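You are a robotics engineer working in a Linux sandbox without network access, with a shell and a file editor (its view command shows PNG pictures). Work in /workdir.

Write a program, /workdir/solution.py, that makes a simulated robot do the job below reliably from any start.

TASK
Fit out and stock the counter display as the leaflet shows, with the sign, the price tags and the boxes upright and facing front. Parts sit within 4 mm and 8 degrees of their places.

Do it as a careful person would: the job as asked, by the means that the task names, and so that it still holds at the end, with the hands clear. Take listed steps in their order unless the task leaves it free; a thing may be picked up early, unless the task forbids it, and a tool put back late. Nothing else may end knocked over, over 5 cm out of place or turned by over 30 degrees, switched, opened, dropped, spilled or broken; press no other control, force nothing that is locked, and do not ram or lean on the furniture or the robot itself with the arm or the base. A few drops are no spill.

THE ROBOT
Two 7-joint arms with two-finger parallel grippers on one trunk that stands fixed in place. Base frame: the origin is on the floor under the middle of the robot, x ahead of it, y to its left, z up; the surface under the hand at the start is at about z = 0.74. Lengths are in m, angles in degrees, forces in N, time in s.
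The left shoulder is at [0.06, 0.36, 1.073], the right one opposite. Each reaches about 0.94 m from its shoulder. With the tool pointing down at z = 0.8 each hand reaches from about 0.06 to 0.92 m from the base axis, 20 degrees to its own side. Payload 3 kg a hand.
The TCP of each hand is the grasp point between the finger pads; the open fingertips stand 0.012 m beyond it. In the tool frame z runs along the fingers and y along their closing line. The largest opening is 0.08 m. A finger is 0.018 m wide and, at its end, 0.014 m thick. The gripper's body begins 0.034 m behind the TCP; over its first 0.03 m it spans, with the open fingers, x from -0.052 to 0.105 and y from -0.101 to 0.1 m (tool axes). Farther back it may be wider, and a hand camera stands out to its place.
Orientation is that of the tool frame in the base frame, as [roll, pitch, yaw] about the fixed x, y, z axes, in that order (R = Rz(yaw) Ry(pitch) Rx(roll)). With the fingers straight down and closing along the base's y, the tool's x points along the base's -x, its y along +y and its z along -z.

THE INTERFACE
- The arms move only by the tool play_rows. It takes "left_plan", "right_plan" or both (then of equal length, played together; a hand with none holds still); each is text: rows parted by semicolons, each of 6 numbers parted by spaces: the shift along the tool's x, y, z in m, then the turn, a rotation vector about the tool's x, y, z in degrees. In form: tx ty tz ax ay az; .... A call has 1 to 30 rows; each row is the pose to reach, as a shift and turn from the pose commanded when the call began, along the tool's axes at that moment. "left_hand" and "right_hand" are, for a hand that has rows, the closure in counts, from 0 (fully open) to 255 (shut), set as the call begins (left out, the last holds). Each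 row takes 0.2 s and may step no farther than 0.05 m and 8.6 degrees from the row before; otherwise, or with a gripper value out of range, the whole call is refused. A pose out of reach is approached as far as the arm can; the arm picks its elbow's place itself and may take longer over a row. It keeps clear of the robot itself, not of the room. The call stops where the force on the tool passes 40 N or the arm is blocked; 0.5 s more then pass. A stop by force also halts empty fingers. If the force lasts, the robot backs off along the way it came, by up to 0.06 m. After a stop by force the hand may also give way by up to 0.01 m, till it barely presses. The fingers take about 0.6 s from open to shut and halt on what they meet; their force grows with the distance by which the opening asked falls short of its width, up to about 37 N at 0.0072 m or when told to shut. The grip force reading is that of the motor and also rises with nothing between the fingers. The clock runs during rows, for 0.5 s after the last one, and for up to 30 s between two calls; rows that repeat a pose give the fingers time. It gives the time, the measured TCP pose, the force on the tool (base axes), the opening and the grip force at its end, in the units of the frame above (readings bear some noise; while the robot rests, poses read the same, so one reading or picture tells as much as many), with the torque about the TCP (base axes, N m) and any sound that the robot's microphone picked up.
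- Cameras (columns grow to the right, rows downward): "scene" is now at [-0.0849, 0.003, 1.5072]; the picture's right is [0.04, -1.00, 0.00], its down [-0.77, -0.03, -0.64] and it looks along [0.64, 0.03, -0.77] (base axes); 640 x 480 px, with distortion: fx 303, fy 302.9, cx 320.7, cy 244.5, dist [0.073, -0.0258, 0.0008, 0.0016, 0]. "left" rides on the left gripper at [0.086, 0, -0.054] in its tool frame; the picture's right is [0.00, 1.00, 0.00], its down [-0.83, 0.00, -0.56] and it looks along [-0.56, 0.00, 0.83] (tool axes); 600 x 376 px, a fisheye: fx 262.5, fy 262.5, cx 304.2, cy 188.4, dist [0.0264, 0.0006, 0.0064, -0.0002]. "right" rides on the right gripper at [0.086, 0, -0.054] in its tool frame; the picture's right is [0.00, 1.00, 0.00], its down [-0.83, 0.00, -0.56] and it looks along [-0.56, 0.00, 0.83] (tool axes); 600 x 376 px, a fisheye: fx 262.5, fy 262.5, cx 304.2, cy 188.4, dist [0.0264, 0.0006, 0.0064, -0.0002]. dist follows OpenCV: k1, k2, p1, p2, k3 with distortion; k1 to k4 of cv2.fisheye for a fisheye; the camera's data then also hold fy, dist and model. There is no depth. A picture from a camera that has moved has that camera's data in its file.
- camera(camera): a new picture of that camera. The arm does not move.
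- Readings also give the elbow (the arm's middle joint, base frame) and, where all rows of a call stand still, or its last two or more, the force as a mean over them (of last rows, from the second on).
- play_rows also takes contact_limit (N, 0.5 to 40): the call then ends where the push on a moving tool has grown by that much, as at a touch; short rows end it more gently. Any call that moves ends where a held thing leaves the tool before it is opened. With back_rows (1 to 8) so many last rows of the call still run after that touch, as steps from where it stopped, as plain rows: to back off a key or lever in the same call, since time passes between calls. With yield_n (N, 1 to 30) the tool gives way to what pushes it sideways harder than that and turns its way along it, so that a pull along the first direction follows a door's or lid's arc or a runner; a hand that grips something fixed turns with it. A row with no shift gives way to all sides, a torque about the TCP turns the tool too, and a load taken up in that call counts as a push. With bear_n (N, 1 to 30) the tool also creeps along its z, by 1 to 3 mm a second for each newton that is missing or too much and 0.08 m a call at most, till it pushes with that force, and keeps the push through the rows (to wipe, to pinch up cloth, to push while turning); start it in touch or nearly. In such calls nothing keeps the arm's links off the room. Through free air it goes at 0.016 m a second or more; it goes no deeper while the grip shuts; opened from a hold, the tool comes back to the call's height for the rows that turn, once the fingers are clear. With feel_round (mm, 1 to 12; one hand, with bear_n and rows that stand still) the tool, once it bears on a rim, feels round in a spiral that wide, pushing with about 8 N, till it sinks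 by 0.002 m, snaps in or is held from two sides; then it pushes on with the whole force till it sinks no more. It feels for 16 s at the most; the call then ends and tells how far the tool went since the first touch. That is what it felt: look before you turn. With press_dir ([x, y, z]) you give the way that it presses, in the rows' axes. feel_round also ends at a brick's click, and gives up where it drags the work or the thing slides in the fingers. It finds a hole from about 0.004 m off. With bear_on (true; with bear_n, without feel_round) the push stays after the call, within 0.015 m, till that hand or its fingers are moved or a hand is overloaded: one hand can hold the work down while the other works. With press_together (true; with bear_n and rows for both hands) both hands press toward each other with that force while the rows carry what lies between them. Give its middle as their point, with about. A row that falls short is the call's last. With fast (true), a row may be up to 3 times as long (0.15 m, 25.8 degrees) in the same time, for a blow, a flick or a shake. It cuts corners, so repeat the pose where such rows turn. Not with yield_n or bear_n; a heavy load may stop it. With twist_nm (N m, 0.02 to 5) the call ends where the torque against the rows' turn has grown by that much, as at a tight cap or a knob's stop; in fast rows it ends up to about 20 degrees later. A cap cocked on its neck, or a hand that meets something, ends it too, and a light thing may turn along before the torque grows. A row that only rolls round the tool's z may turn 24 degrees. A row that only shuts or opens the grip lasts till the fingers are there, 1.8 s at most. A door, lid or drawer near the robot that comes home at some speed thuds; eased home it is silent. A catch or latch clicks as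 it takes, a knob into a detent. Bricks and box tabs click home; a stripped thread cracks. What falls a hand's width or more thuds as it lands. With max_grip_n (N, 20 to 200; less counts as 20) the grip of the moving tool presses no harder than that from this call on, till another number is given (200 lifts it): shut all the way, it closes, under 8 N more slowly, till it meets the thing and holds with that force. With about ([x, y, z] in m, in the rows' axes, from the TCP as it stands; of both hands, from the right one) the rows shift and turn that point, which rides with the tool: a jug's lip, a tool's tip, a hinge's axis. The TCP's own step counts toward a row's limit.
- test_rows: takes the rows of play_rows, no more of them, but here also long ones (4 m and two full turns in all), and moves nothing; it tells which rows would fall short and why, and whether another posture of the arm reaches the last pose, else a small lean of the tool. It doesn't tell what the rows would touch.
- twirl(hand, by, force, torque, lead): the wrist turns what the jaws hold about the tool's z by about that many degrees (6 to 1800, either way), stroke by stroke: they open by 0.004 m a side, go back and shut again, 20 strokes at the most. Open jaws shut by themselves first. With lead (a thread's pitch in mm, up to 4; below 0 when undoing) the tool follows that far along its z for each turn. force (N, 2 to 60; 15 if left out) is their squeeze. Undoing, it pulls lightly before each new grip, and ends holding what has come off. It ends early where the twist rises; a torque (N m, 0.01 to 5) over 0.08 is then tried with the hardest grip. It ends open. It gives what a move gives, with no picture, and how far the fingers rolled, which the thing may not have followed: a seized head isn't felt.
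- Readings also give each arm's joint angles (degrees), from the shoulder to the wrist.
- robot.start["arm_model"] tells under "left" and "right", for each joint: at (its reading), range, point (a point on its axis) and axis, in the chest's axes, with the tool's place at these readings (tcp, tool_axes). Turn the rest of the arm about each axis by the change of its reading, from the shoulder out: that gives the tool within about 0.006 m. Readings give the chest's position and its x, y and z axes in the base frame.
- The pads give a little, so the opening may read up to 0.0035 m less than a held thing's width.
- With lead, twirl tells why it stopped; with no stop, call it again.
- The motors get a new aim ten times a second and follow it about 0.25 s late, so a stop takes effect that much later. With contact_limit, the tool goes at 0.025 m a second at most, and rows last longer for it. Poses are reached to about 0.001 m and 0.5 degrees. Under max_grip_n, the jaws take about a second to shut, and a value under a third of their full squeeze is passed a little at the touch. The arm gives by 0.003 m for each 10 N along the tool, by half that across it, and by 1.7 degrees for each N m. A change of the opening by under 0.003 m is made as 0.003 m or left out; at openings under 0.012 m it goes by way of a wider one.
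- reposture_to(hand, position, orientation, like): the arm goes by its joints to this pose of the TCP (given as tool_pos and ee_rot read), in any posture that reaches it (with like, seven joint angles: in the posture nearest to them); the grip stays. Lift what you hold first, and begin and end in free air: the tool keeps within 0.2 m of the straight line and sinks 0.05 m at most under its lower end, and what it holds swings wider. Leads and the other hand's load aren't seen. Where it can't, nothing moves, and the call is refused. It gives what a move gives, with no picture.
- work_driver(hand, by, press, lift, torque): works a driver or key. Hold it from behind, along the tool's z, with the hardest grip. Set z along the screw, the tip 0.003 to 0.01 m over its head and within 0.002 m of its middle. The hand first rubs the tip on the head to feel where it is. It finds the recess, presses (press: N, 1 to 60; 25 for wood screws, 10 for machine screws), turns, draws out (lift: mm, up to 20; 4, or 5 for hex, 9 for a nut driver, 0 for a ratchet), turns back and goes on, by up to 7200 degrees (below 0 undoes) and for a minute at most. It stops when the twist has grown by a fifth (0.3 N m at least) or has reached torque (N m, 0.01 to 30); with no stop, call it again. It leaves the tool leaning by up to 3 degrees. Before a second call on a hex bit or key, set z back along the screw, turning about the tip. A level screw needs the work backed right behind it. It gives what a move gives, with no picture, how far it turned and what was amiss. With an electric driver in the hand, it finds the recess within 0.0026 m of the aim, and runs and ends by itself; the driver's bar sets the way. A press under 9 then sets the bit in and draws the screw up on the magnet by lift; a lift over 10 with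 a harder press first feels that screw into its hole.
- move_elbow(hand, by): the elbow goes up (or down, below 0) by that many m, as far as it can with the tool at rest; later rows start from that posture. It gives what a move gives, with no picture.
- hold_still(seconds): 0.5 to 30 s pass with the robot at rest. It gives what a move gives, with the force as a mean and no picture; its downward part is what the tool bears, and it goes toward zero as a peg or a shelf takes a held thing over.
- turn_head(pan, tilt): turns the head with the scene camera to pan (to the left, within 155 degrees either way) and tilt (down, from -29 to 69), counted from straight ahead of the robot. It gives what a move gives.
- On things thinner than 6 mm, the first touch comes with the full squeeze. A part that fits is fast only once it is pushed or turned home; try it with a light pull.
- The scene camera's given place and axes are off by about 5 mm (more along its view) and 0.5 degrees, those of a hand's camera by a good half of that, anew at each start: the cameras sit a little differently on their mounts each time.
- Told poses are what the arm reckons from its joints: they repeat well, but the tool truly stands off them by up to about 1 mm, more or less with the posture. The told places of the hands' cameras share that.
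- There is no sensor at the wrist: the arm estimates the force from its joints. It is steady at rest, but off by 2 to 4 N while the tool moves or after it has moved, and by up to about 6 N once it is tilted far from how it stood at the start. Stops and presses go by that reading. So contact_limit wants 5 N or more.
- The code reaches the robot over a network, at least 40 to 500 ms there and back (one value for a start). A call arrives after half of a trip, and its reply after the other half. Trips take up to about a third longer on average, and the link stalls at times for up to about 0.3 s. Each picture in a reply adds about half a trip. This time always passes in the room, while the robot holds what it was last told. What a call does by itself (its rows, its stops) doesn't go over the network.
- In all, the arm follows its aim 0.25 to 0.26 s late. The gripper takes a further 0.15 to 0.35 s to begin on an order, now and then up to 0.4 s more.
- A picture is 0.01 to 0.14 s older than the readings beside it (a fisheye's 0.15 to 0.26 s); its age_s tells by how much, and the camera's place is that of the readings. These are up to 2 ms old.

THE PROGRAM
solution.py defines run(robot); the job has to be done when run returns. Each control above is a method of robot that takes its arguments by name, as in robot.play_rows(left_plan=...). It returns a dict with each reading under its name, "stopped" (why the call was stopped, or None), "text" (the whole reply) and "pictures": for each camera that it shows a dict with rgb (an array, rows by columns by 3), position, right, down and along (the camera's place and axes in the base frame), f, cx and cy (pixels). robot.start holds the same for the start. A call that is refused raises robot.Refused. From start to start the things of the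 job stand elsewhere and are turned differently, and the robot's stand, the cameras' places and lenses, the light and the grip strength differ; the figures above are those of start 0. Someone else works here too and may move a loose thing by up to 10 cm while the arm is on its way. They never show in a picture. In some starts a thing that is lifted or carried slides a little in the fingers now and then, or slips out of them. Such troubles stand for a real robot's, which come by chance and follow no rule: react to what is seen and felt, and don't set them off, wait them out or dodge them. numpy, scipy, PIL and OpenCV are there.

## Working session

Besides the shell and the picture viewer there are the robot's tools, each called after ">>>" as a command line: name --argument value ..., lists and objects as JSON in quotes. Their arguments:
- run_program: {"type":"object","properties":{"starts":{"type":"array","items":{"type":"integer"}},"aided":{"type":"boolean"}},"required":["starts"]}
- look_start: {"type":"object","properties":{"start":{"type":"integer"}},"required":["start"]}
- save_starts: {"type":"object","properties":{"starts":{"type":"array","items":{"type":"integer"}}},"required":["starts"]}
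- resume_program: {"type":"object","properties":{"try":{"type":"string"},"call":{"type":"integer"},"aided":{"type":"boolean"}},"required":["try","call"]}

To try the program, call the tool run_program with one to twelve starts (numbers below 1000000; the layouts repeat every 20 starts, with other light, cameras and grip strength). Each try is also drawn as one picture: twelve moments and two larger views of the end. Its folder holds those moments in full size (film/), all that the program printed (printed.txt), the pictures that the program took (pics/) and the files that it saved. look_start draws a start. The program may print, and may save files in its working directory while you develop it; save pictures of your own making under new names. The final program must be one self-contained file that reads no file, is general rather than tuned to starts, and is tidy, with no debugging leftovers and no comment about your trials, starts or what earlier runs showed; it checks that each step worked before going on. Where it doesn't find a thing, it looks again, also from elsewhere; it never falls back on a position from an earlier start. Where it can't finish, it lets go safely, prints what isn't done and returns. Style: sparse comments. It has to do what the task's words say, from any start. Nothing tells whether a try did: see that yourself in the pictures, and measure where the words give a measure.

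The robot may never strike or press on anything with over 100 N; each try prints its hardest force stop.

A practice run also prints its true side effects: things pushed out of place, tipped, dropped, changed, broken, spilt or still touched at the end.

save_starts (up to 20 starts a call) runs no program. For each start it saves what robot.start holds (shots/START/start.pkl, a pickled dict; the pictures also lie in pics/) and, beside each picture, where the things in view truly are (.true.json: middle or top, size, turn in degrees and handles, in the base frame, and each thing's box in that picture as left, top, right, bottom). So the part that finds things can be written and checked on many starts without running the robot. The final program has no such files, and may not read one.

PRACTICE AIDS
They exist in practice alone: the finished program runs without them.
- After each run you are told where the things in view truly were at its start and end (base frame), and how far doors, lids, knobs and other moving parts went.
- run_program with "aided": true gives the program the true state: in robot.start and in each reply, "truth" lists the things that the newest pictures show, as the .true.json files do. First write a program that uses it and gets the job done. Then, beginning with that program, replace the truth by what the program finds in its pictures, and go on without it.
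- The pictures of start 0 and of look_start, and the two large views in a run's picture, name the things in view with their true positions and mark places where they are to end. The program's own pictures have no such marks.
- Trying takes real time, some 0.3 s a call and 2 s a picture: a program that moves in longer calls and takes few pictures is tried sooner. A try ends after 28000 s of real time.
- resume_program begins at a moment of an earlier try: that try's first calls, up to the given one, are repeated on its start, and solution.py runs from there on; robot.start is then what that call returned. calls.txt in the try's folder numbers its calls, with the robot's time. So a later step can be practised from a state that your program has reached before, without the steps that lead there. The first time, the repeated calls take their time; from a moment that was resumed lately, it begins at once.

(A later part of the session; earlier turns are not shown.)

```bash
cd /workdir && cat src/p6_job.py
```

```text
# ---------------------------------------------------------------- the job

# Where a hand holds a thing up, and where the other hand then looks at it from the side.
SHOW = {hand: shift(0.42, s * 0.13, 1.16) @ DOWN for hand, s in zip(HANDS, (1, -1))}
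PEER = {hand: shift(0.42, s * 0.06, 1.17) @ turn('z', -s * 90) @ turn('y', -40) @ DOWN for hand, s in zip(HANDS, (1, -1))}
DITHERS = [shift(y=y * MM) for y in (0, 1.5, -1.5, 3, -3)]


class DisplayMoved(Setback):
    pass


class Stuck(Exception):
    """The job can't go on."""


def withdrawn(tool, kind, distance):
    return tool @ shift(z=-distance) if kind.form == 'roll' else raised(tool, distance)


class Carry:
    """One thing, from the fingers' closing on it till they let go."""

    def __init__(self, room, grasp):
        self.room, self.body, self.grasp = room, room.body, grasp
        self.hand, self.thing, self.kind = grasp.hand, grasp.thing, grasp.thing.kind
        self.clear, self.dithers = lift_height(self.kind) + 8 * MM, cycle(DITHERS)
        self.display = room.display
        self.body.grip(self.hand, 0)
        self.body.arms[self.hand].squeeze = max(self.body.reading[self.hand + '_grasp_force'], 15)
        self.grip = inv(self.thing.pose) @ self.body.tool(self.hand)
        self.across = abs(grasp.pick[:3, 1]).argmax()
        self.grip[self.across, 3] = grasp.pick[self.across, 3]
        self.first_grip, self.first_view = self.grip, self.body.look(self.hand)
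        dev('gripped', room, self.first_view, self.thing, self.grip)  #DEV

    @property
    def held(self):
        return self.body.opening(self.hand) > 0.8 * self.kind.half[1]

    @property
    def pose(self):
        return self.body.tool(self.hand) @ inv(self.grip)

    def check(self):
        if not self.held:
            raise Setback('the fingers are empty')

    def headroom(self, tool):
        """How high over this pose the thing is clear even if it has slid down, as far as the arm reaches."""
        heights = self.clear + np.array([45, 30, 15]) * MM
        return next((h for h in heights if self.body.reaches(self.hand, raised(tool, h))), self.clear)

    def rise(self):
        tool = self.body.tool(self.hand)
        self.body.line(self.hand, raised(tool, self.headroom(tool)))
        self.check()

    def bring(self, tool):
        """Carries the thing through free air, leaving room for it to slide."""
        load = Solid(inv(self.grip) @ shift(z=-12 * MM), np.array(self.kind.half) + [0, 0, 12 * MM])
        if self.kind.form == 'roll':
            load = load._replace(pose=inv(self.body.tool(self.hand)) @ raised(level(self.pose), -12 * MM))
        self.body.travel(self.hand, tool, self.room.obstacles(self.thing), load)
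        self.check()

    def watch(self):
        """Takes a picture and notes how the thing now sits in the fingers."""
        view = self.body.look(self.hand)
        self.check()
        if self.across == 0:
            fit = fit_thing([view], Thing(self.kind, self.pose), [], spread(0.5, 2, 2, 3, 0.5, 0.5), (9, 6, 4, 3, 2))
            dev('shown', self.room, view, Thing(self.kind, self.pose), fit)  #DEV
            if fit.support > 0.7:
                self.grip = inv(fit.pose) @ view.tool
        elif self.kind.form == 'plate':
            self.grip = fit_held_plate(view, self.kind, self.grip, spread(4, 1, 0.7, 0.3, 0.7, 0.3))
        else:
            move, match = slide(self.first_view, view, self.kind, self.first_grip)
            dev('slide', self.room, move, match)  #DEV
            if match > 0.6 and differ(np.eye(4), move, 1.5, 1.5):
                self.grip = self.first_grip @ inv(move)
        dev('watch', self.room, view, self.thing, self.grip)  #DEV
        return view

    def show(self):
        """Holds the thing up for the other hand's camera, to see how it sits in the fingers."""
        body, looker = self.body, other(self.hand)
        self.bring(SHOW[self.hand])
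        hand = placed(body.tool(self.hand), hand_solids(body.opening(self.hand)))
        body.travel(looker, PEER[looker], self.room.obstacles(self.thing) + hand)
        starts = [shift(x * MM, 0, z * MM) @ turn('y', pitch) for x, z, pitch in product((0, -9, 9), (0, -8, -16), (0, -9, 9))]
        view = body.look(looker)
        fit = refit([view], Thing(self.kind, self.pose), hand, spread(6, 0.3, 6, 0, 6, 0), starts[1:])
        dev('shown', self.room, view, Thing(self.kind, self.pose), fit)  #DEV
        if fit.support > 0.5:
            self.grip = inv(fit.pose) @ body.tool(self.hand)
            self.first_grip, self.first_view = self.grip, body.look(self.hand)
        self.room.park(looker)

    def sight(self, target):
        """The target as a new picture shows it, if it lies on the display."""
        room = self.room
        if not room.on_display(target):
            return target
        view = self.watch()
        ends = apply(target, np.outer((-1, 1), [self.kind.half[0], 0, 0]) - [0, 0, self.kind.half[2]])
        blockers = [t.solid for t in room.things if t is not self.thing]
        blockers.append(Solid(self.pose, np.array(self.kind.half) + 2 * MM))
        fit = fit_display(view, room.display, blockers, ends[(ends @ view.tool[:3, 0]).argmax()])
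        dev('sight', room, fit)  #DEV
        if fit.support < 0.3:
            raise DisplayMoved('the display is not where it was')
        room.display = room.display @ nudge(offset(room.display, fit.pose) * [0.1, 0.1, 0, 0, 0, 0.1])
        return blend(target, fit.pose @ inv(self.display) @ target, 1 if self.kind.form == 'plate' else 0.6)

    def hover(self, target, height):
        self.body.settle(self.hand, raised(target @ self.grip, height))

    def lower(self, target, height, limit=7):
        """Creeps down till the thing is so high over target; tells how far short a touch stopped it."""
        stride = 2.5 * MM if self.kind.form == 'plate' else 4 * MM
        short = self.body.feel(self.hand, raised(target @ self.grip, height), limit, stride)
        dev('down', self.room, self.hand, self.thing, short)  #DEV
        self.check()
        return short

    def hook(self, aim, rim):
        """Dips one corner of a plate into the slot, slides it to the slot's end and levels it; tells whether it dipped."""
        tilt = tipped(self.kind, 1, 3.5 * MM / self.kind.half[0] / DEG)
        self.lower(aim @ shift(-3.5 * MM) @ tilt, rim + 4 * MM, 10)
        if self.lower(aim @ shift(-3.5 * MM) @ tilt, rim - 5 * MM, 10) > 3 * MM:
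            return False
        self.lower(aim @ shift(2 * MM) @ tilt, rim - 5 * MM, 10)
        self.lower(aim @ shift(2 * MM), rim - 6 * MM, 10)
        return True

    def insert(self, aim, target):
        """Lowers a plate into its slot, corner first if need be; tells how far short it ended."""
        rim = self.clear - 20 * MM
        if self.lower(aim, rim + 6 * MM) > 3 * MM:
            return self.clear
        for straight in [False] if self.kind == SIGN else [True, False, False, False]:
            aim, short = self.sight(target) @ (np.eye(4) if straight else next(self.dithers)), rim
            self.hover(aim, rim + 6 * MM)
            if straight or self.hook(aim, rim):
                short = self.lower(aim, -2 * MM, 10)
                if short > 4.5 * MM:
                    short = self.lower(aim, -2 * MM, 18)
            if not rim - 3 * MM < short < rim + 4.5 * MM:
                break
            self.body.line(self.hand, raised(self.body.tool(self.hand), 8 * MM))
        return short

    def deliver(self, target):
        """Takes the thing from where it is to target; if it won't go down there, looks at the grip and tries again."""
        if not self.held or abs(self.body.opening(self.hand) - 2 * self.kind.half[self.across]) > 8 * MM:
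            raise Setback('the fingers missed it')
        for attempt in range(3):
            self.rise()
            if attempt and self.across:
                self.show()
            elif self.kind.form != 'plate' or self.across == 0:
                self.watch()
            height = self.headroom(target @ self.grip)
            self.bring(raised(target @ self.grip, height))
            aim = self.sight(target)
            self.hover(aim, height)
            short = self.insert(aim, target) if self.kind.form == 'plate' else self.lower(aim, -0.5 * MM)
            if short < (12 if attempt else 6) * MM:
                return
        raise Setback('it does not go into its place')

    def let_go(self, opening):
        self.body.grip(self.hand, opening)
        dev('open', self.room, self.hand, self.thing)  #DEV
        self.body.line(self.hand, withdrawn(self.body.tool(self.hand), self.kind, 35 * MM), stride=0.008)

    def put_back(self):
        """Returns the thing to where it came from, or else sets it down where it is."""
        if differ(self.pose, self.thing.pose, 2, 10):
            try:
                self.deliver(self.thing.pose)
            except Setback:
                self.body.feel(self.hand, raised(self.body.tool(self.hand), footing(self.kind) - self.pose[2, 3]), 12)
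        self.let_go(self.grasp.wide)


class Job:
    def __init__(self, robot):
        self.steps, self.done, self.emptied = leaflet_steps(), {}, []
        self.failed, self.way, self.outlooks = [], None, {}
        self.body = Body(robot)
        self.room = Room(self.body, [place.kind for place in self.steps])

    def stock(self, kind):
        """The things to choose from; a stray one on the display comes first."""
        things = [t for t in self.room.things if t.kind == kind and t not in self.done.values()]
        return [t for t in things if self.room.on_display(t.pose)] or things

    def stopovers(self, kind):
        """Free spots for changing hands or grips: a front cradle, or an emptied slot of the rack."""
        if kind.form == 'plate':
            poses = [t.pose for t in self.emptied if t.kind.half == kind.half]
        else:
            poses = [self.room.display @ seat_pose(kind, x, LOWER[0] - 31, LOWER[1]) for x in (-BAY, BAY)]
        spots = [Thing(kind, pose) for pose in poses]
        return [spot for spot in spots if not any(overlap(spot, thing) for thing in self.room.things)]

    def plan(self, place):
        """A grasp and the move's goal: the place, or a stopover from which the place is easier to serve."""
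        room, arms, kind = self.room, self.body.arms, place.kind
        if not self.stock(kind) and not room.search(kind):
            raise Stuck(f'the {kind.name} was not found')
        things, goal = self.stock(kind), room.display @ place.pose
        grasp = choose_grasp(arms, things, goal, room.obstacles, self.failed)
        cost = grasp.cost if grasp else RULED_OUT
        if cost > 13 and not room.on_display(things[0].pose):
            for stopover in self.stopovers(kind):
                first = choose_grasp(arms, things, stopover.pose, room.obstacles, self.failed)
                second = first and choose_grasp(arms, [stopover], goal, lambda _: room.obstacles(first.thing))
                if second and max(first.cost, second.cost) + 3 < cost:
                    return first, stopover.pose
        if not grasp:
            room.confirm(things[0], HANDS, 0)
            raise Setback('no hand can take it there')
        return grasp, goal

    def approach(self, place):
        """Brings the open fingers just over a thing for this place, once it is seen to be there."""
        room, body, grasp, doubted = self.room, self.body, None, False
        for _ in range(6):
            if not grasp:
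                grasp, goal = self.plan(place)
                dev('grasp', room, place, grasp, goal)  #DEV
            hand, thing, planned, self.way = grasp.hand, grasp.thing, grasp.thing.pose, (grasp.hand, grasp.side)
            if not room.confirm(thing, [hand], twist(planned @ grasp.pick)) or differ(planned, thing.pose, 6, 4):
                grasp, doubted = None, False
                continue
            above = withdrawn(thing.pose @ grasp.pick, thing.kind, thing.kind.half[2] - grasp.pick[2, 3] + 30 * MM)
            body.grip(hand, grasp.wide)
            room.go(hand, above)
            body.settle(hand, above)
            fit = fit_thing([body.look(hand)], thing, room.blockers(thing), spread(1.5, 2, 0.3, 0, 0, 1), (10, 7, 4, 3, 2))
            dev('near', room, None, thing, fit)  #DEV
            if doubted or (fit.support > 0.42 and fit.ends > 0.3 and not differ(thing.pose, fit.pose, 4, 3)):
                return grasp, goal
            doubted = True
        raise Setback('it is not where it was seen')

    def move(self, place):
        """Carries a thing to this place, or to a stopover on the way."""
        room, body = self.room, self.body
        grasp, goal = self.approach(place)
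        hand, thing = grasp.hand, grasp.thing
        above, tool = body.tool(hand), thing.pose @ grasp.pick
        if body.feel(hand, tool, 7, 4 * MM) > 3 * MM:
            body.line(hand, above)
            raise Setback('the fingers met something')
        body.settle(hand, tool)
        if not room.on_display(thing.pose) and not differ(thing.pose, level(thing.pose), 1, 2):
            self.emptied.append(Thing(thing.kind, thing.pose))
        self.outlooks[place.name] = [hand], twist(goal @ grasp.grip)
        carry, target = Carry(room, grasp), grasp.release @ grasp.grip @ inv(grasp.pick)
        try:
            carry.deliver(target)
        except Setback as setback:
            dev('note', room, 'CARRY', str(setback))  #DEV
            body.call('hold_still', seconds=1)
            if carry.held:
                carry.put_back()
            else:
                lost = carry.pose
                carry.let_go(grasp.slack)
                if norm((lost - goal)[:2, 3]) < 0.04:
                    thing.pose = goal
                else:
                    room.recover(thing, lost)
            raise
        thing.pose = goal
        carry.let_go(grasp.slack)

    def straighten(self, box, place):
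        """Presses on a box with the fingertips and drags it to its place; tells whether that could be tried."""
        room, body, foot = self.room, self.body, shift(z=-BOX.half[2])
        here, there = level(box.pose @ foot), level(room.display @ place.pose @ foot)
        drag = offset(here, there) * [1, 1, 0, 1, 1, 1]
        if 'top' in place.name:  # lengthwise it would take the box under it along
            drag[0] = 0
            if not differ(np.eye(4), nudge(drag), 1.6, 2):
                return False
        press = choose_press(body.arms, box, room.obstacles(box))
        if not press:
            return False
        (hand, tool), move = press, here @ nudge(drag) @ inv(here)
        dev('note', room, 'STRAIGHTEN', hand, fmt(drag / UN))  #DEV
        body.grip(hand, SPAN)
        room.go(hand, raised(tool, 25 * MM))
        body.settle(hand, raised(tool, 25 * MM))
        if body.feel(hand, raised(tool, -4 * MM), 6) < 14 * MM:
            goal = move @ body.tool(hand)
            body.play(hand, [body.tool(hand)], bear_n=8)
            for _ in range(2):
                goal[2, 3] = body.tool(hand)[2, 3]
                body.play(hand, paced([body.tool(hand), goal], 2 * MM, 1.5 * DEG), bear_n=8)
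            box.pose = here @ nudge(0.8 * drag) @ inv(foot)
            box.pose[2, 3] = there[2, 3] + BOX.half[2]
        body.line(hand, raised(body.tool(hand), 30 * MM))
        return True

    def inspect(self, place):
        """Takes a close look at this place; tells what thing is in it and by about how many mm it is off."""
        seat, kind = self.room.display @ place.pose, place.kind
        for thing in self.stock(kind):
            if overlap(thing, Thing(kind, seat)):
                if not self.room.confirm(thing, *self.outlooks.get(place.name, (HANDS, 0))):
                    raise Setback('it is not where it was put')
                thing.pose = max((thing.pose @ turn('z', flip) for flip in flips(kind)), key=lambda T: T[:3, 0] @ seat[:3, 0])
                error = offset(seat, thing.pose)
                dev('note', self.room, 'off', fmt(error / UN), vs_truth(kind, seat))  #DEV
                error[1] *= 0.6 if kind.form == 'plate' else 1  # a plate may lean a little in its slot
                return thing, max(norm(error[:3]) / MM, 0.6 * norm(error[3:]) / DEG)
        return None, np.inf

    def fulfil(self, place):
        """Sees to it that the place is well filled, asking a little less of later attempts."""
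        self.done.pop(place.name, None)
        self.failed, drags = [], [3.0, 2.7, 2.4] * (place.kind == BOX)
        for attempt in range(9):
            try:
                thing, error = self.inspect(place)
                if drags and drags[-1] < error < 18 and self.straighten(thing, place):
                    drags.pop()
                elif error > (3.2 if attempt < 4 else 4):
                    self.move(place)
                else:
                    self.done[place.name] = thing
                    return
            except Setback as setback:
                print(f'{place.name}: {setback}')
                dev('note', self.room, 'SETBACK', str(setback))  #DEV
                self.failed.append(self.way)
                if isinstance(setback, DisplayMoved):
                    self.room.find_display()
        raise Stuck(f'gave up on the {place.name}')

    def work(self):
        """Follows the leaflet. What may have been nudged is checked again before it is covered, or at the end."""
        self.room.survey()
        places = {place.name: place for place in self.steps}
        for place in self.steps:
            self.fulfil(place)
            if place.name == 'box, front':
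                self.fulfil(places['box, back'])
        for place in self.steps[:-1]:
            if 'top' in place.name:
                self.fulfil(place)


def run(robot):
    job = Job(robot)
    try:
        job.work()
    except (Setback, Stuck) as reason:
        print('Stopping:', reason)
    for hand in HANDS:
        with suppress(Setback):
            job.room.park(hand)
    left = [place.name for place in job.steps if place.name not in job.done]
    print('Not done: ' + '; '.join(left) if left else 'The display is fitted out and stocked.')
```

```bash
cd /workdir && sed -n 170,250p src/p2_vision.py; cat src/p3_plan.py
```

```text
Edges = namedtuple('Edges', 'P slope miss weight')


def find_edges(view, solids, blockers, reach, style, creases=(), mask=None):
    """Seeks the solids' outline within reach pixels. The style is 'dark', 'light' or the solids' colour."""
    P, tangent, normal = (np.concatenate(x) for x in zip(*[outline(s, view.eye, creases) for s in solids]))
    # A white plate's top may merge with what lies behind it, but never with the duller faces under it.
    lit = (style == 'white') & (normal[:, 2] > 0.5) & (P[:, 2] < view.eye[2] - 0.05)
    normal[lit, 2] = 0
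    uv = view.project(P)
    jac = np.stack([(view.project(P + 1e-5 * a) - uv) / 1e-5 for a in np.eye(3)], -1)
    along = np.einsum('nij,nj->ni', jac, tangent)
    across = unit(along)[:, ::-1] * [1, -1]
    slope = np.einsum('ni,nij->nj', across, jac)
    side = np.where((slope * normal).sum(1, keepdims=True) < 0, -1, 1)
    keep = view.shows(P, blockers, mask) & (norm(along, axis=1) > 0.3 * norm(slope, axis=1))
    P, uv, lit, across, slope = P[keep], uv[keep], lit[keep], (across * side)[keep], (slope * side)[keep]
    if not len(P):
        return Edges(P, slope, np.zeros(0), np.zeros(0))

    s = np.arange(-reach - 1.5, reach + 1.51, 0.25)
    probes = uv[:, None] + s[:, None] * across[:, None]
    r, g, b = (gaussian_filter1d(view.sample(view.rgb[..., c], probes), 2, order=1) * 4 for c in range(3))
    light, trust = (r + g + b) / 3, np.ones(r.shape)
    if style in ('dark', 'light'):
        strength = light if style == 'dark' else abs(light)
    else:
        strength = np.sqrt((r - g) ** 2 + ((r + g) / 2 - b) ** 2 + (0.6 * light) ** 2)
        trust = ramp(gaussian_filter1d(view.sample(view.colour(style), probes), 5, order=1) * 4, 0.08, 0.02)
        trust[lit] *= light[lit] < 0
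    left, mid, right = strength[:, 4:-6], strength[:, 5:-5], strength[:, 6:-4]
    peaks = np.where((mid >= left) & (mid > right), mid * trust[:, 5:-5], 0)
    best = np.arange(len(P)), (peaks * np.exp(-0.5 * (s[5:-5] / reach) ** 2)).argmax(1)
    bend = np.minimum(left[best] - 2 * mid[best] + right[best], -1e-9)
    miss = s[5:-5][best[1]] + 0.25 * np.clip(0.5 * (left[best] - right[best]) / bend, -1, 1)
    return Edges(P, slope, miss, ramp(peaks[best], 0.015, 0.06))


def leverage(edges, T):
    """How the edge points move in the picture with a small shift and turn of frame T."""
    return np.c_[edges.slope @ T[:3, :3], np.cross(edges.P - T[:3, 3], edges.slope) @ T[:3, :3]]


def robust_step(J, miss, weight, sigma, drift, scale):
    """A Gauss-Newton step that heeds the prior, from which the values have drifted so far."""
    step = np.zeros(len(sigma))
    for width in (3 * scale, 1.5 * scale, scale, scale):
        w = weight / (1 + ((miss - J @ step) / width) ** 2) ** 2 / 1.5 ** 2
        H = J.T @ (J * w[:, None]) + np.diag(sigma ** -2.0)
        step = np.linalg.solve(H, J.T @ (w * miss) - drift / sigma ** 2)
    return step


def spread(x, y, z, roll, pitch, yaw):
    return np.maximum([x * MM, y * MM, z * MM, roll * DEG, pitch * DEG, yaw * DEG], 1e-6)


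# The pose; the share of the visible outline that met an edge; how many points did; that share at the ends.
Fit = namedtuple('Fit', 'pose support count ends')


def fit_pose(edges_at, start, sigma, reaches):
    pose, sigma, fringe = start, np.r_[sigma, 0.4], 0.0
    for reach in reaches:
        edges = edges_at(pose, reach)
        J = np.c_[leverage(edges, pose), np.ones(len(edges.P))]
        drift = np.r_[offset(start, pose), 0]
        step = robust_step(J, edges.miss, edges.weight, sigma, drift, reach / 2.5)
        pose, fringe = pose @ nudge(step), step[6]
    met = (abs(edges.miss - J @ step) < 1.0) & (edges.weight > 0.3)
    ends = abs(unit(edges.slope) @ pose[:3, 0]) > 0.4
    return Fit(pose, met.sum() / max(len(met), 1), met.sum(), (met[ends].sum() + 1) / (ends.sum() + 1))


def join(edge_sets):
    return Edges(*(np.concatenate(x) for x in zip(*edge_sets)))


def fit_thing(views, thing, blockers, sigma, reaches=(5, 4, 3, 2, 2)):
    creases = {BOX: (0, 1, 2), TAGS['white']: (0,)}.get(thing.kind, ())


# ---------------------------------------------------------------- reach and clearance

RULED_OUT = 40


class Arm:
    """One arm's kinematics, with the elbow kept up."""

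    def __init__(self, start, hand):
        model = start['arm_model'][hand]
        chest = frame(start['chest position'], np.array(start['chest axes']).T)
        self.points = apply(chest, model['point'])
        self.axes = unit(np.array(model['axis']) @ chest[:3, :3].T)
        self.home = chest @ frame(model['tcp'], np.array(model['tool_axes']).T)
        self.zero = np.array(model['at']) * DEG
        self.low, self.high = (np.array(model['range']) + [6, -6]).T * DEG
        self.low[3] = 36 * DEG
        self.low[2] = self.high[2] = 0
        self.neighbour = apply(chest, start['arm_model'][other(hand)]['point'][0])
        self.squeeze = 30

    def forward(self, q):
        T, points, axes = np.tile(np.eye(4), (len(q), 1, 1)), [], []
        for point, axis, angle in zip(self.points, self.axes, (q - self.zero).T):
            points.append(T[:, :3, :3] @ point + T[:, :3, 3])
            axes.append(T[:, :3, :3] @ axis)
            R = Rotation.from_rotvec(np.outer(angle, axis)).as_matrix()
            T = T @ frames(point - R @ point, R)
        return T @ self.home, np.stack(points, 1), np.stack(axes, 1)

    def bearings(self, T):
        """The direction from the shoulder to the wrist, and the tool's twist from it."""
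        wrist = T[:, :3, 3] - 0.207 * T[:, :3, 2] - self.points[0]
        bearing, M = np.arctan2(wrist[:, 1], wrist[:, 0]), T @ DOWN
        return bearing, np.arctan2(M[:, 1, 0] - M[:, 0, 1], M[:, 0, 0] + M[:, 1, 1]) - bearing

    def solve(self, T):
        """Joint angles that come nearest to each pose, and by how much they miss it."""
        (bearing, twist), (_, twist0) = self.bearings(T), self.bearings(self.home[None])
        q = np.tile(np.array([0, 25, 0, 100, 0, 55, 0]) * DEG, (len(T), 1))
        q[:, 0] = self.axes[0, 2] * bearing
        middle = (self.low[6] + self.high[6]) / 2
        q[:, 6] = (self.zero[6] + self.axes[6, 2] * (twist - twist0) - middle + np.pi) % (2 * np.pi) - np.pi + middle
        q = q.clip(self.low, self.high)
        for _ in range(16):
            at, points, axes = self.forward(q)
            swing = Rotation.from_matrix(T[:, :3, :3] @ at[:, :3, :3].transpose(0, 2, 1)).as_rotvec()
            error = np.c_[T[:, :3, 3] - at[:, :3, 3], swing]
            J = np.concatenate([np.cross(axes, at[:, None, :3, 3] - points), axes], 2)
            free = np.ones(q.shape)
            for _ in range(2):
                K = J * free[..., None]
                step = np.linalg.solve(K @ K.transpose(0, 2, 1) + 3e-4 * np.eye(7), K @ error[..., None])[..., 0]
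                free[((q <= self.low) & (step <= 0)) | ((q >= self.high) & (step >= 0))] = 0
            q = (q + step / np.maximum(abs(step).max(1, keepdims=True) / 0.35, 1)).clip(self.low, self.high)
        return q, norm(error * [1, 1, 1, 0.2, 0.2, 0.2], axis=1)

    def strain(self, T):
        """A cost for postures near the end of the arm's reach, the end of a joint's travel or the other arm."""
        q, miss = self.solve(T)
        room = np.minimum(q - self.low, self.high - q)[:, [1, 4, 5, 6]].min(1) / DEG
        cost = 3 * ramp(q[:, 3] / DEG, 65, 36) ** 2 + 3 * ramp(room, 20, 0) ** 2 + 3 * ramp(abs(q[:, 4]) / DEG, 40, 130)
        apart = np.min([norm((T[:, :3, 3] - back * T[:, :3, 2] - self.neighbour)[:, :2], axis=1) for back in (0, 0.2)], 0)
        cost += 3 * ramp(apart, 0.35, 0.27) + RULED_OUT * (apart < 0.27)
        cost += 7 * ramp(q[:, 3] / DEG, 45, 36) + ramp(q[:, 3] / DEG, 150, 168)
        return cost + (miss > 0.7 * MM) * (RULED_OUT + 300 * miss)


FAN = np.array([[0, np.cos(a), np.sin(a)] for a in np.arange(9, 180, 9) * DEG])


def clearance(poses, solids, obstacles):
    """For each pose, a lower bound of the gap between unrotated solids carried at it and the obstacles."""
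    centres, halves = np.array([s.pose[:3, 3] for s in solids]), np.array([s.half for s in solids])
    size = (norm(centres, axis=1) + norm(halves, axis=1)).max()
    gap = np.full(len(poses), 0.1)
    for obstacle in obstacles:
        T = inv(obstacle.pose) @ poses
        R = T[:, :3, :3]
        apart = abs(centres @ R.transpose(0, 2, 1) + T[:, None, :3, 3]) - halves @ abs(R).transpose(0, 2, 1)
        near = (apart - obstacle.half).max(2).min(1) < gap
        near &= norm(np.maximum(abs(T[:, :3, 3]) - obstacle.half, 0), axis=1) < size + gap
        if not near.any():
            continue
        T, R = T[near], R[near]
        own = R.transpose(0, 2, 1)
        fixed = np.r_[np.eye(3), FAN] if obstacle.round else np.eye(3)
        crossed = unit(np.cross(own[:, :, None], np.eye(3)).reshape(-1, 9, 3))
        n = np.concatenate([np.broadcast_to(fixed, (len(T), *fixed.shape)), own, crossed], 1)
        if obstacle.round:
            width = abs(n[..., 0]) * obstacle.half[0] + norm(n[..., 1:], axis=2) * obstacle.half[1]
        else:
            width = abs(n) @ obstacle.half
        width = width + (norm(n, axis=2) < 0.5)
        m = n @ R
        apart = abs(m @ centres.T + n @ T[:, :3, 3:]) - abs(m) @ halves.T - width[..., None]
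        gap[near] = np.minimum(gap[near], apart.max(1).min(1))
    return gap


def raised(T, height):
    return shift(z=height) @ T


# ---------------------------------------------------------------- choosing grasps

# pick and grip: the tool's pose in the thing's frame, taking and setting down; wide and slack: the
# openings for that; release: where the thing is let go, just over its seat if the fingers lack room.
Grasp = namedtuple('Grasp', 'cost hand side thing pick grip release wide slack')


def grip_poses(along, height, side, lean, roll):
    spin = turns('x', roll)
    centres = (spin[:, :, 2] * height[:, None] + np.outer(along, [1, 0, 0])) * MM
    return frames(centres, spin @ turns('y', lean)) @ turn('z', side) @ DOWN


def grasp_bounds(kind, bold=False):
    """Limits in mm and degrees of: along, height, lean, roll, roll at the pick, drop, miss to the side."""
    a, _, c = np.array(kind.half) / MM
    if kind.form == 'roll':
        roll, drop, miss = (55, 24, 19) if bold else (45, 11, 9)
        return np.array([[13 - a, a - 13], [3, 6], [-45, 45], [-roll, roll], [-35, 35], [0, drop], [-miss, miss]])
    height, drop = ([c - 22, c - 8], 0) if kind.form == 'plate' else ([c - 20, c - 3], 22)
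    return np.array([[11 - a, a - 11], height, [-60, 60], [0, 0], [0, 0], [0, drop], [0, 0]])


def lift_height(kind):
    """How far a thing must rise to be clear of its holder or cradle."""
    return (42 if kind == SIGN else 27) * MM


def tightness(gap, enough, least):
    """A cost that grows as a gap falls under enough mm, and rules it out under least."""
    gap = gap / MM
    return 4 * np.maximum((enough - gap) / (enough - least), 0) ** 1.5 + RULED_OUT * (gap < least)


def best_opening(tools, openings, obstacles, enough):
    """Of the openings, widest first, the one that leaves the fingers most room, with its cost."""
    costs = np.array([tightness(clearance(tools, fingers(w), obstacles), enough, -1) + 0.3 * k
                      for k, w in enumerate(openings)])
    return costs.min(0), openings[costs.argmin(0)]


def place_costs(arm, kind, goal, side, X, obstacles):
    along, height, lean, roll, _, drop, miss = X.T
    a, width, c = kind.half[0], 2 * kind.half[1], kind.half[2]
    grips = grip_poses(along, height, side, lean, roll)
    release = np.tile(goal, (len(X), 1, 1))
    release[:, :3, 3] += (np.outer(drop, [0, 0, 1]) + np.outer(miss, goal[:3, 1])) * MM
    tools, bare = release @ grips, grip_poses(along, height, side, lean, 0 * roll)
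    end = inv(bare @ CAMERA) @ [a if side else -a, 0, c, 1]
    cost = 2 * (along * MM / a) ** 2 + (lean / 30) ** 2 + abs(lean) / 30 + (roll / 40) ** 2 + abs(roll) / 80
    cost += drop / 30 + 0.1 * abs(height - (4.5 if kind.form == 'roll' else c / MM - 22))
    if kind.form == 'roll':
        cost += drop / 11 + abs(miss) / 8 + 2 * ramp(drop, 11, 24) + 2 * ramp(abs(miss), 9, 19) + RULED_OUT * (abs(miss) > drop)
    if kind == SILVER:  # heavy enough to pivot in a weak grip far from its middle
        cost += 6 * ramp(abs(along) / arm.squeeze, 2.8, 3.1)
    # On letting go the jaws swing wide for a moment. A roll that they nudge rolls back, a box stays off its place.
    cost += (12 if kind == BOX else 1) * ramp(clearance(tools, fingers(width + 14 * MM), obstacles), 2 * MM, -3 * MM)
    cost += 2.5 * ramp(np.arctan2(-end[:, 1], end[:, 2]) / DEG, 20, 36)
    cost += tightness(clearance(bare, PALM + WRIST, [Thing(kind, np.eye(4)).solid]), 12, 6)
    cost += tightness(clearance(tools, PALM + WRIST, obstacles), 14, 2.5)
    slacks = width + np.array([14, 9] if kind.form == 'plate' else [10, 6, 2.5]) * MM
    tight, slack = best_opening(tools, slacks, obstacles, 3)
    above = raised(tools, lift_height(kind) + 8 * MM)
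    cost += tight + tightness(clearance(above, hand_solids(width), obstacles), 3, 0)
    return cost + np.maximum(arm.strain(tools), arm.strain(above)), grips, release, slack


def pick_costs(arm, thing, side, flip, X, obstacles):
    kind = thing.kind
    picks = turn('z', flip) @ grip_poses(X[:, 0], X[:, 1], side, X[:, 2], X[:, 4])
    tools = thing.pose @ picks
    wides = 2 * kind.half[1] + np.array([26, 16] if kind.form == 'plate' else [26, 16, 10, 6, 3]) * MM
    cost, wide = best_opening(tools, wides, obstacles, 6)
    cost += tightness(clearance(tools, PALM + WRIST, obstacles), 14, 2.5) + abs(X[:, 4]) / 30
    cost += 2 * norm(tools[:, :2, 3] - arm.points[0, :2], axis=1)
    return cost + np.maximum(arm.strain(tools), arm.strain(raised(tools, lift_height(kind) + 8 * MM))), picks, wide


def search_grasps(arms, things, goal, obstacles, failed, bold):
    """Yields a grasp for each promising hand and side, improved by random search."""
    kind, effort = things[0].kind, 3 if bold else 1
    low, high = grasp_bounds(kind, bold).T
    around = obstacles(things[0] if len(things) == 1 else None)
    seeds = []
    for (hand, arm), side in product(arms.items(), (0, 180)):
        near = [t for t in things if norm(t.pose[:3, 3] - arm.points[0]) < 1.05]
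        if not near:
            continue
        X = RANDOM.uniform(low, high, (effort * (1200 if kind.form == 'roll' else 300), len(low)))
        X[:, 2:] *= RANDOM.choice([0, 1], X[:, 2:].shape, p=[0.35, 0.65])
        X[:, 5] = np.maximum(X[:, 5], abs(X[:, 6]))
        cost, options = place_costs(arm, kind, goal, side, X, around)[0], []
        order = np.argsort(cost)[:40 * effort]
        for thing, flip in product(near, flips(kind)):
            total = cost[order] + pick_costs(arm, thing, side, flip, X[order], obstacles(thing))[0]
            options.append((total.min(), hand, side, thing, flip, X[order[np.argsort(total)[:4 * effort]]]))
        seeds.append(min(options, key=lambda s: s[0]))
    least = min([seed[0] for seed in seeds], default=0)
    for first, hand, side, thing, flip, X in seeds:
        if least < 5 and first > 1.5 * least + 2 + 3 * len(failed):
            continue
        for size in np.geomspace(0.12, 0.015, 3 + 2 * effort):
            mutants = np.repeat(X, 30, 0)
            mutants += RANDOM.normal(size=mutants.shape) * (RANDOM.random(mutants.shape) < 0.5) * size * (high - low)
            X = np.r_[X, mutants.clip(low, high)]
            cost, grips, release, slack = place_costs(arms[hand], kind, goal, side, X, around)
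            more, picks, wide = pick_costs(arms[hand], thing, side, flip, X, obstacles(thing))
            order = np.argsort(cost + more)
            X, k = X[order[:4 * effort]], order[0]
        cost = cost[k] + more[k] + 3 * failed.count((hand, side))
        yield Grasp(cost, hand, side, thing, picks[k], grips[k], release[k], wide[k], slack[k])


def end_grasps(arms, thing, goal, obstacles, failed):
    """Yields grasps that take a toppled tag by its two ends, at a slant from which it can be stood at goal."""
    height, slant, back = RANDOM.uniform((-10, -70, -4), (26, 70, 20), (3000, 3)).T
    edge = grid([0], [0], np.linspace(-1, 1, 59) * thing.kind.half[2] / MM)
    for (hand, arm), side in product(arms.items(), (90, -90)):
        grips = frames(np.outer(height, [0, 0, MM]), turns('x', slant)) @ turn('z', side) @ DOWN
        grips[:, :3, 3] -= grips[:, :3, 2] * back[:, None] * MM
        on_pad = (abs((edge - grips[:, None, :3, 3]) @ grips[:, :3, :3] - [0, 0, 3.5 * MM])[..., ::2] < 8.5 * MM).all(2).sum(1)
        cost = 8 * ramp(on_pad, 15, 0) + RULED_OUT * (on_pad < 3) + abs(height - 16) / 10 + (slant / 40) ** 2
        for pose in (thing.pose, goal):
            tools = pose @ grips
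            cost += tightness(clearance(tools, fingers(OPEN), obstacles), 4, 1)
            cost += tightness(clearance(tools, PALM + WRIST, obstacles + [Thing(thing.kind, pose).solid]), 10, 2.5)
        best = np.argsort(cost)[:200]
        cost = cost[best] + arm.strain(thing.pose @ grips[best]) + arm.strain(goal @ grips[best])
        grip = grips[best[cost.argmin()]]
        yield Grasp(cost.min() + 3 * failed.count((hand, side)), hand, side, thing, grip, grip, goal, OPEN, OPEN)


def choose_grasp(arms, things, goal, obstacles, failed=()):
    """The best way to take one of the things to goal, or None. obstacles(thing) lists all but that thing."""
    found = []
    if things[0].toppled and things[0].kind in TAGS.values():
        found += end_grasps(arms, things[0], goal, obstacles(things[0]), failed)
    else:
        for bold in (False, True):
            if not any(grasp.cost < 7 for grasp in found):
                found += search_grasps(arms, things, goal, obstacles, failed, bold)
    return min((grasp for grasp in found if grasp.cost < RULED_OUT), key=lambda grasp: grasp.cost, default=None)


def choose_press(arms, box, obstacles):
    """A hand and its pose with the fingertips, SPAN apart, on top of the box; None if neither gets there."""
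    choices = np.array(list(product(range(-45, 46, 9), range(-24, 25, 8), (90, -90))))
    top = raised(level(box.pose), box.kind.half[2])
    tools = np.array([top @ shift(along * MM) @ turn('x', roll) @ shift(z=12 * MM) @ turn('z', side) @ DOWN
                      for along, roll, side in choices])
    cost = abs(choices[:, :2]) @ [0.03, 0.1] + tightness(clearance(tools, hand_solids(SPAN), obstacles), 14, 4)
    costs = {hand: cost + arm.strain(tools) for hand, arm in arms.items()}
    hand = min(costs, key=lambda hand: costs[hand].min())
    return (hand, tools[costs[hand].argmin()]) if costs[hand].min() < RULED_OUT else None
```

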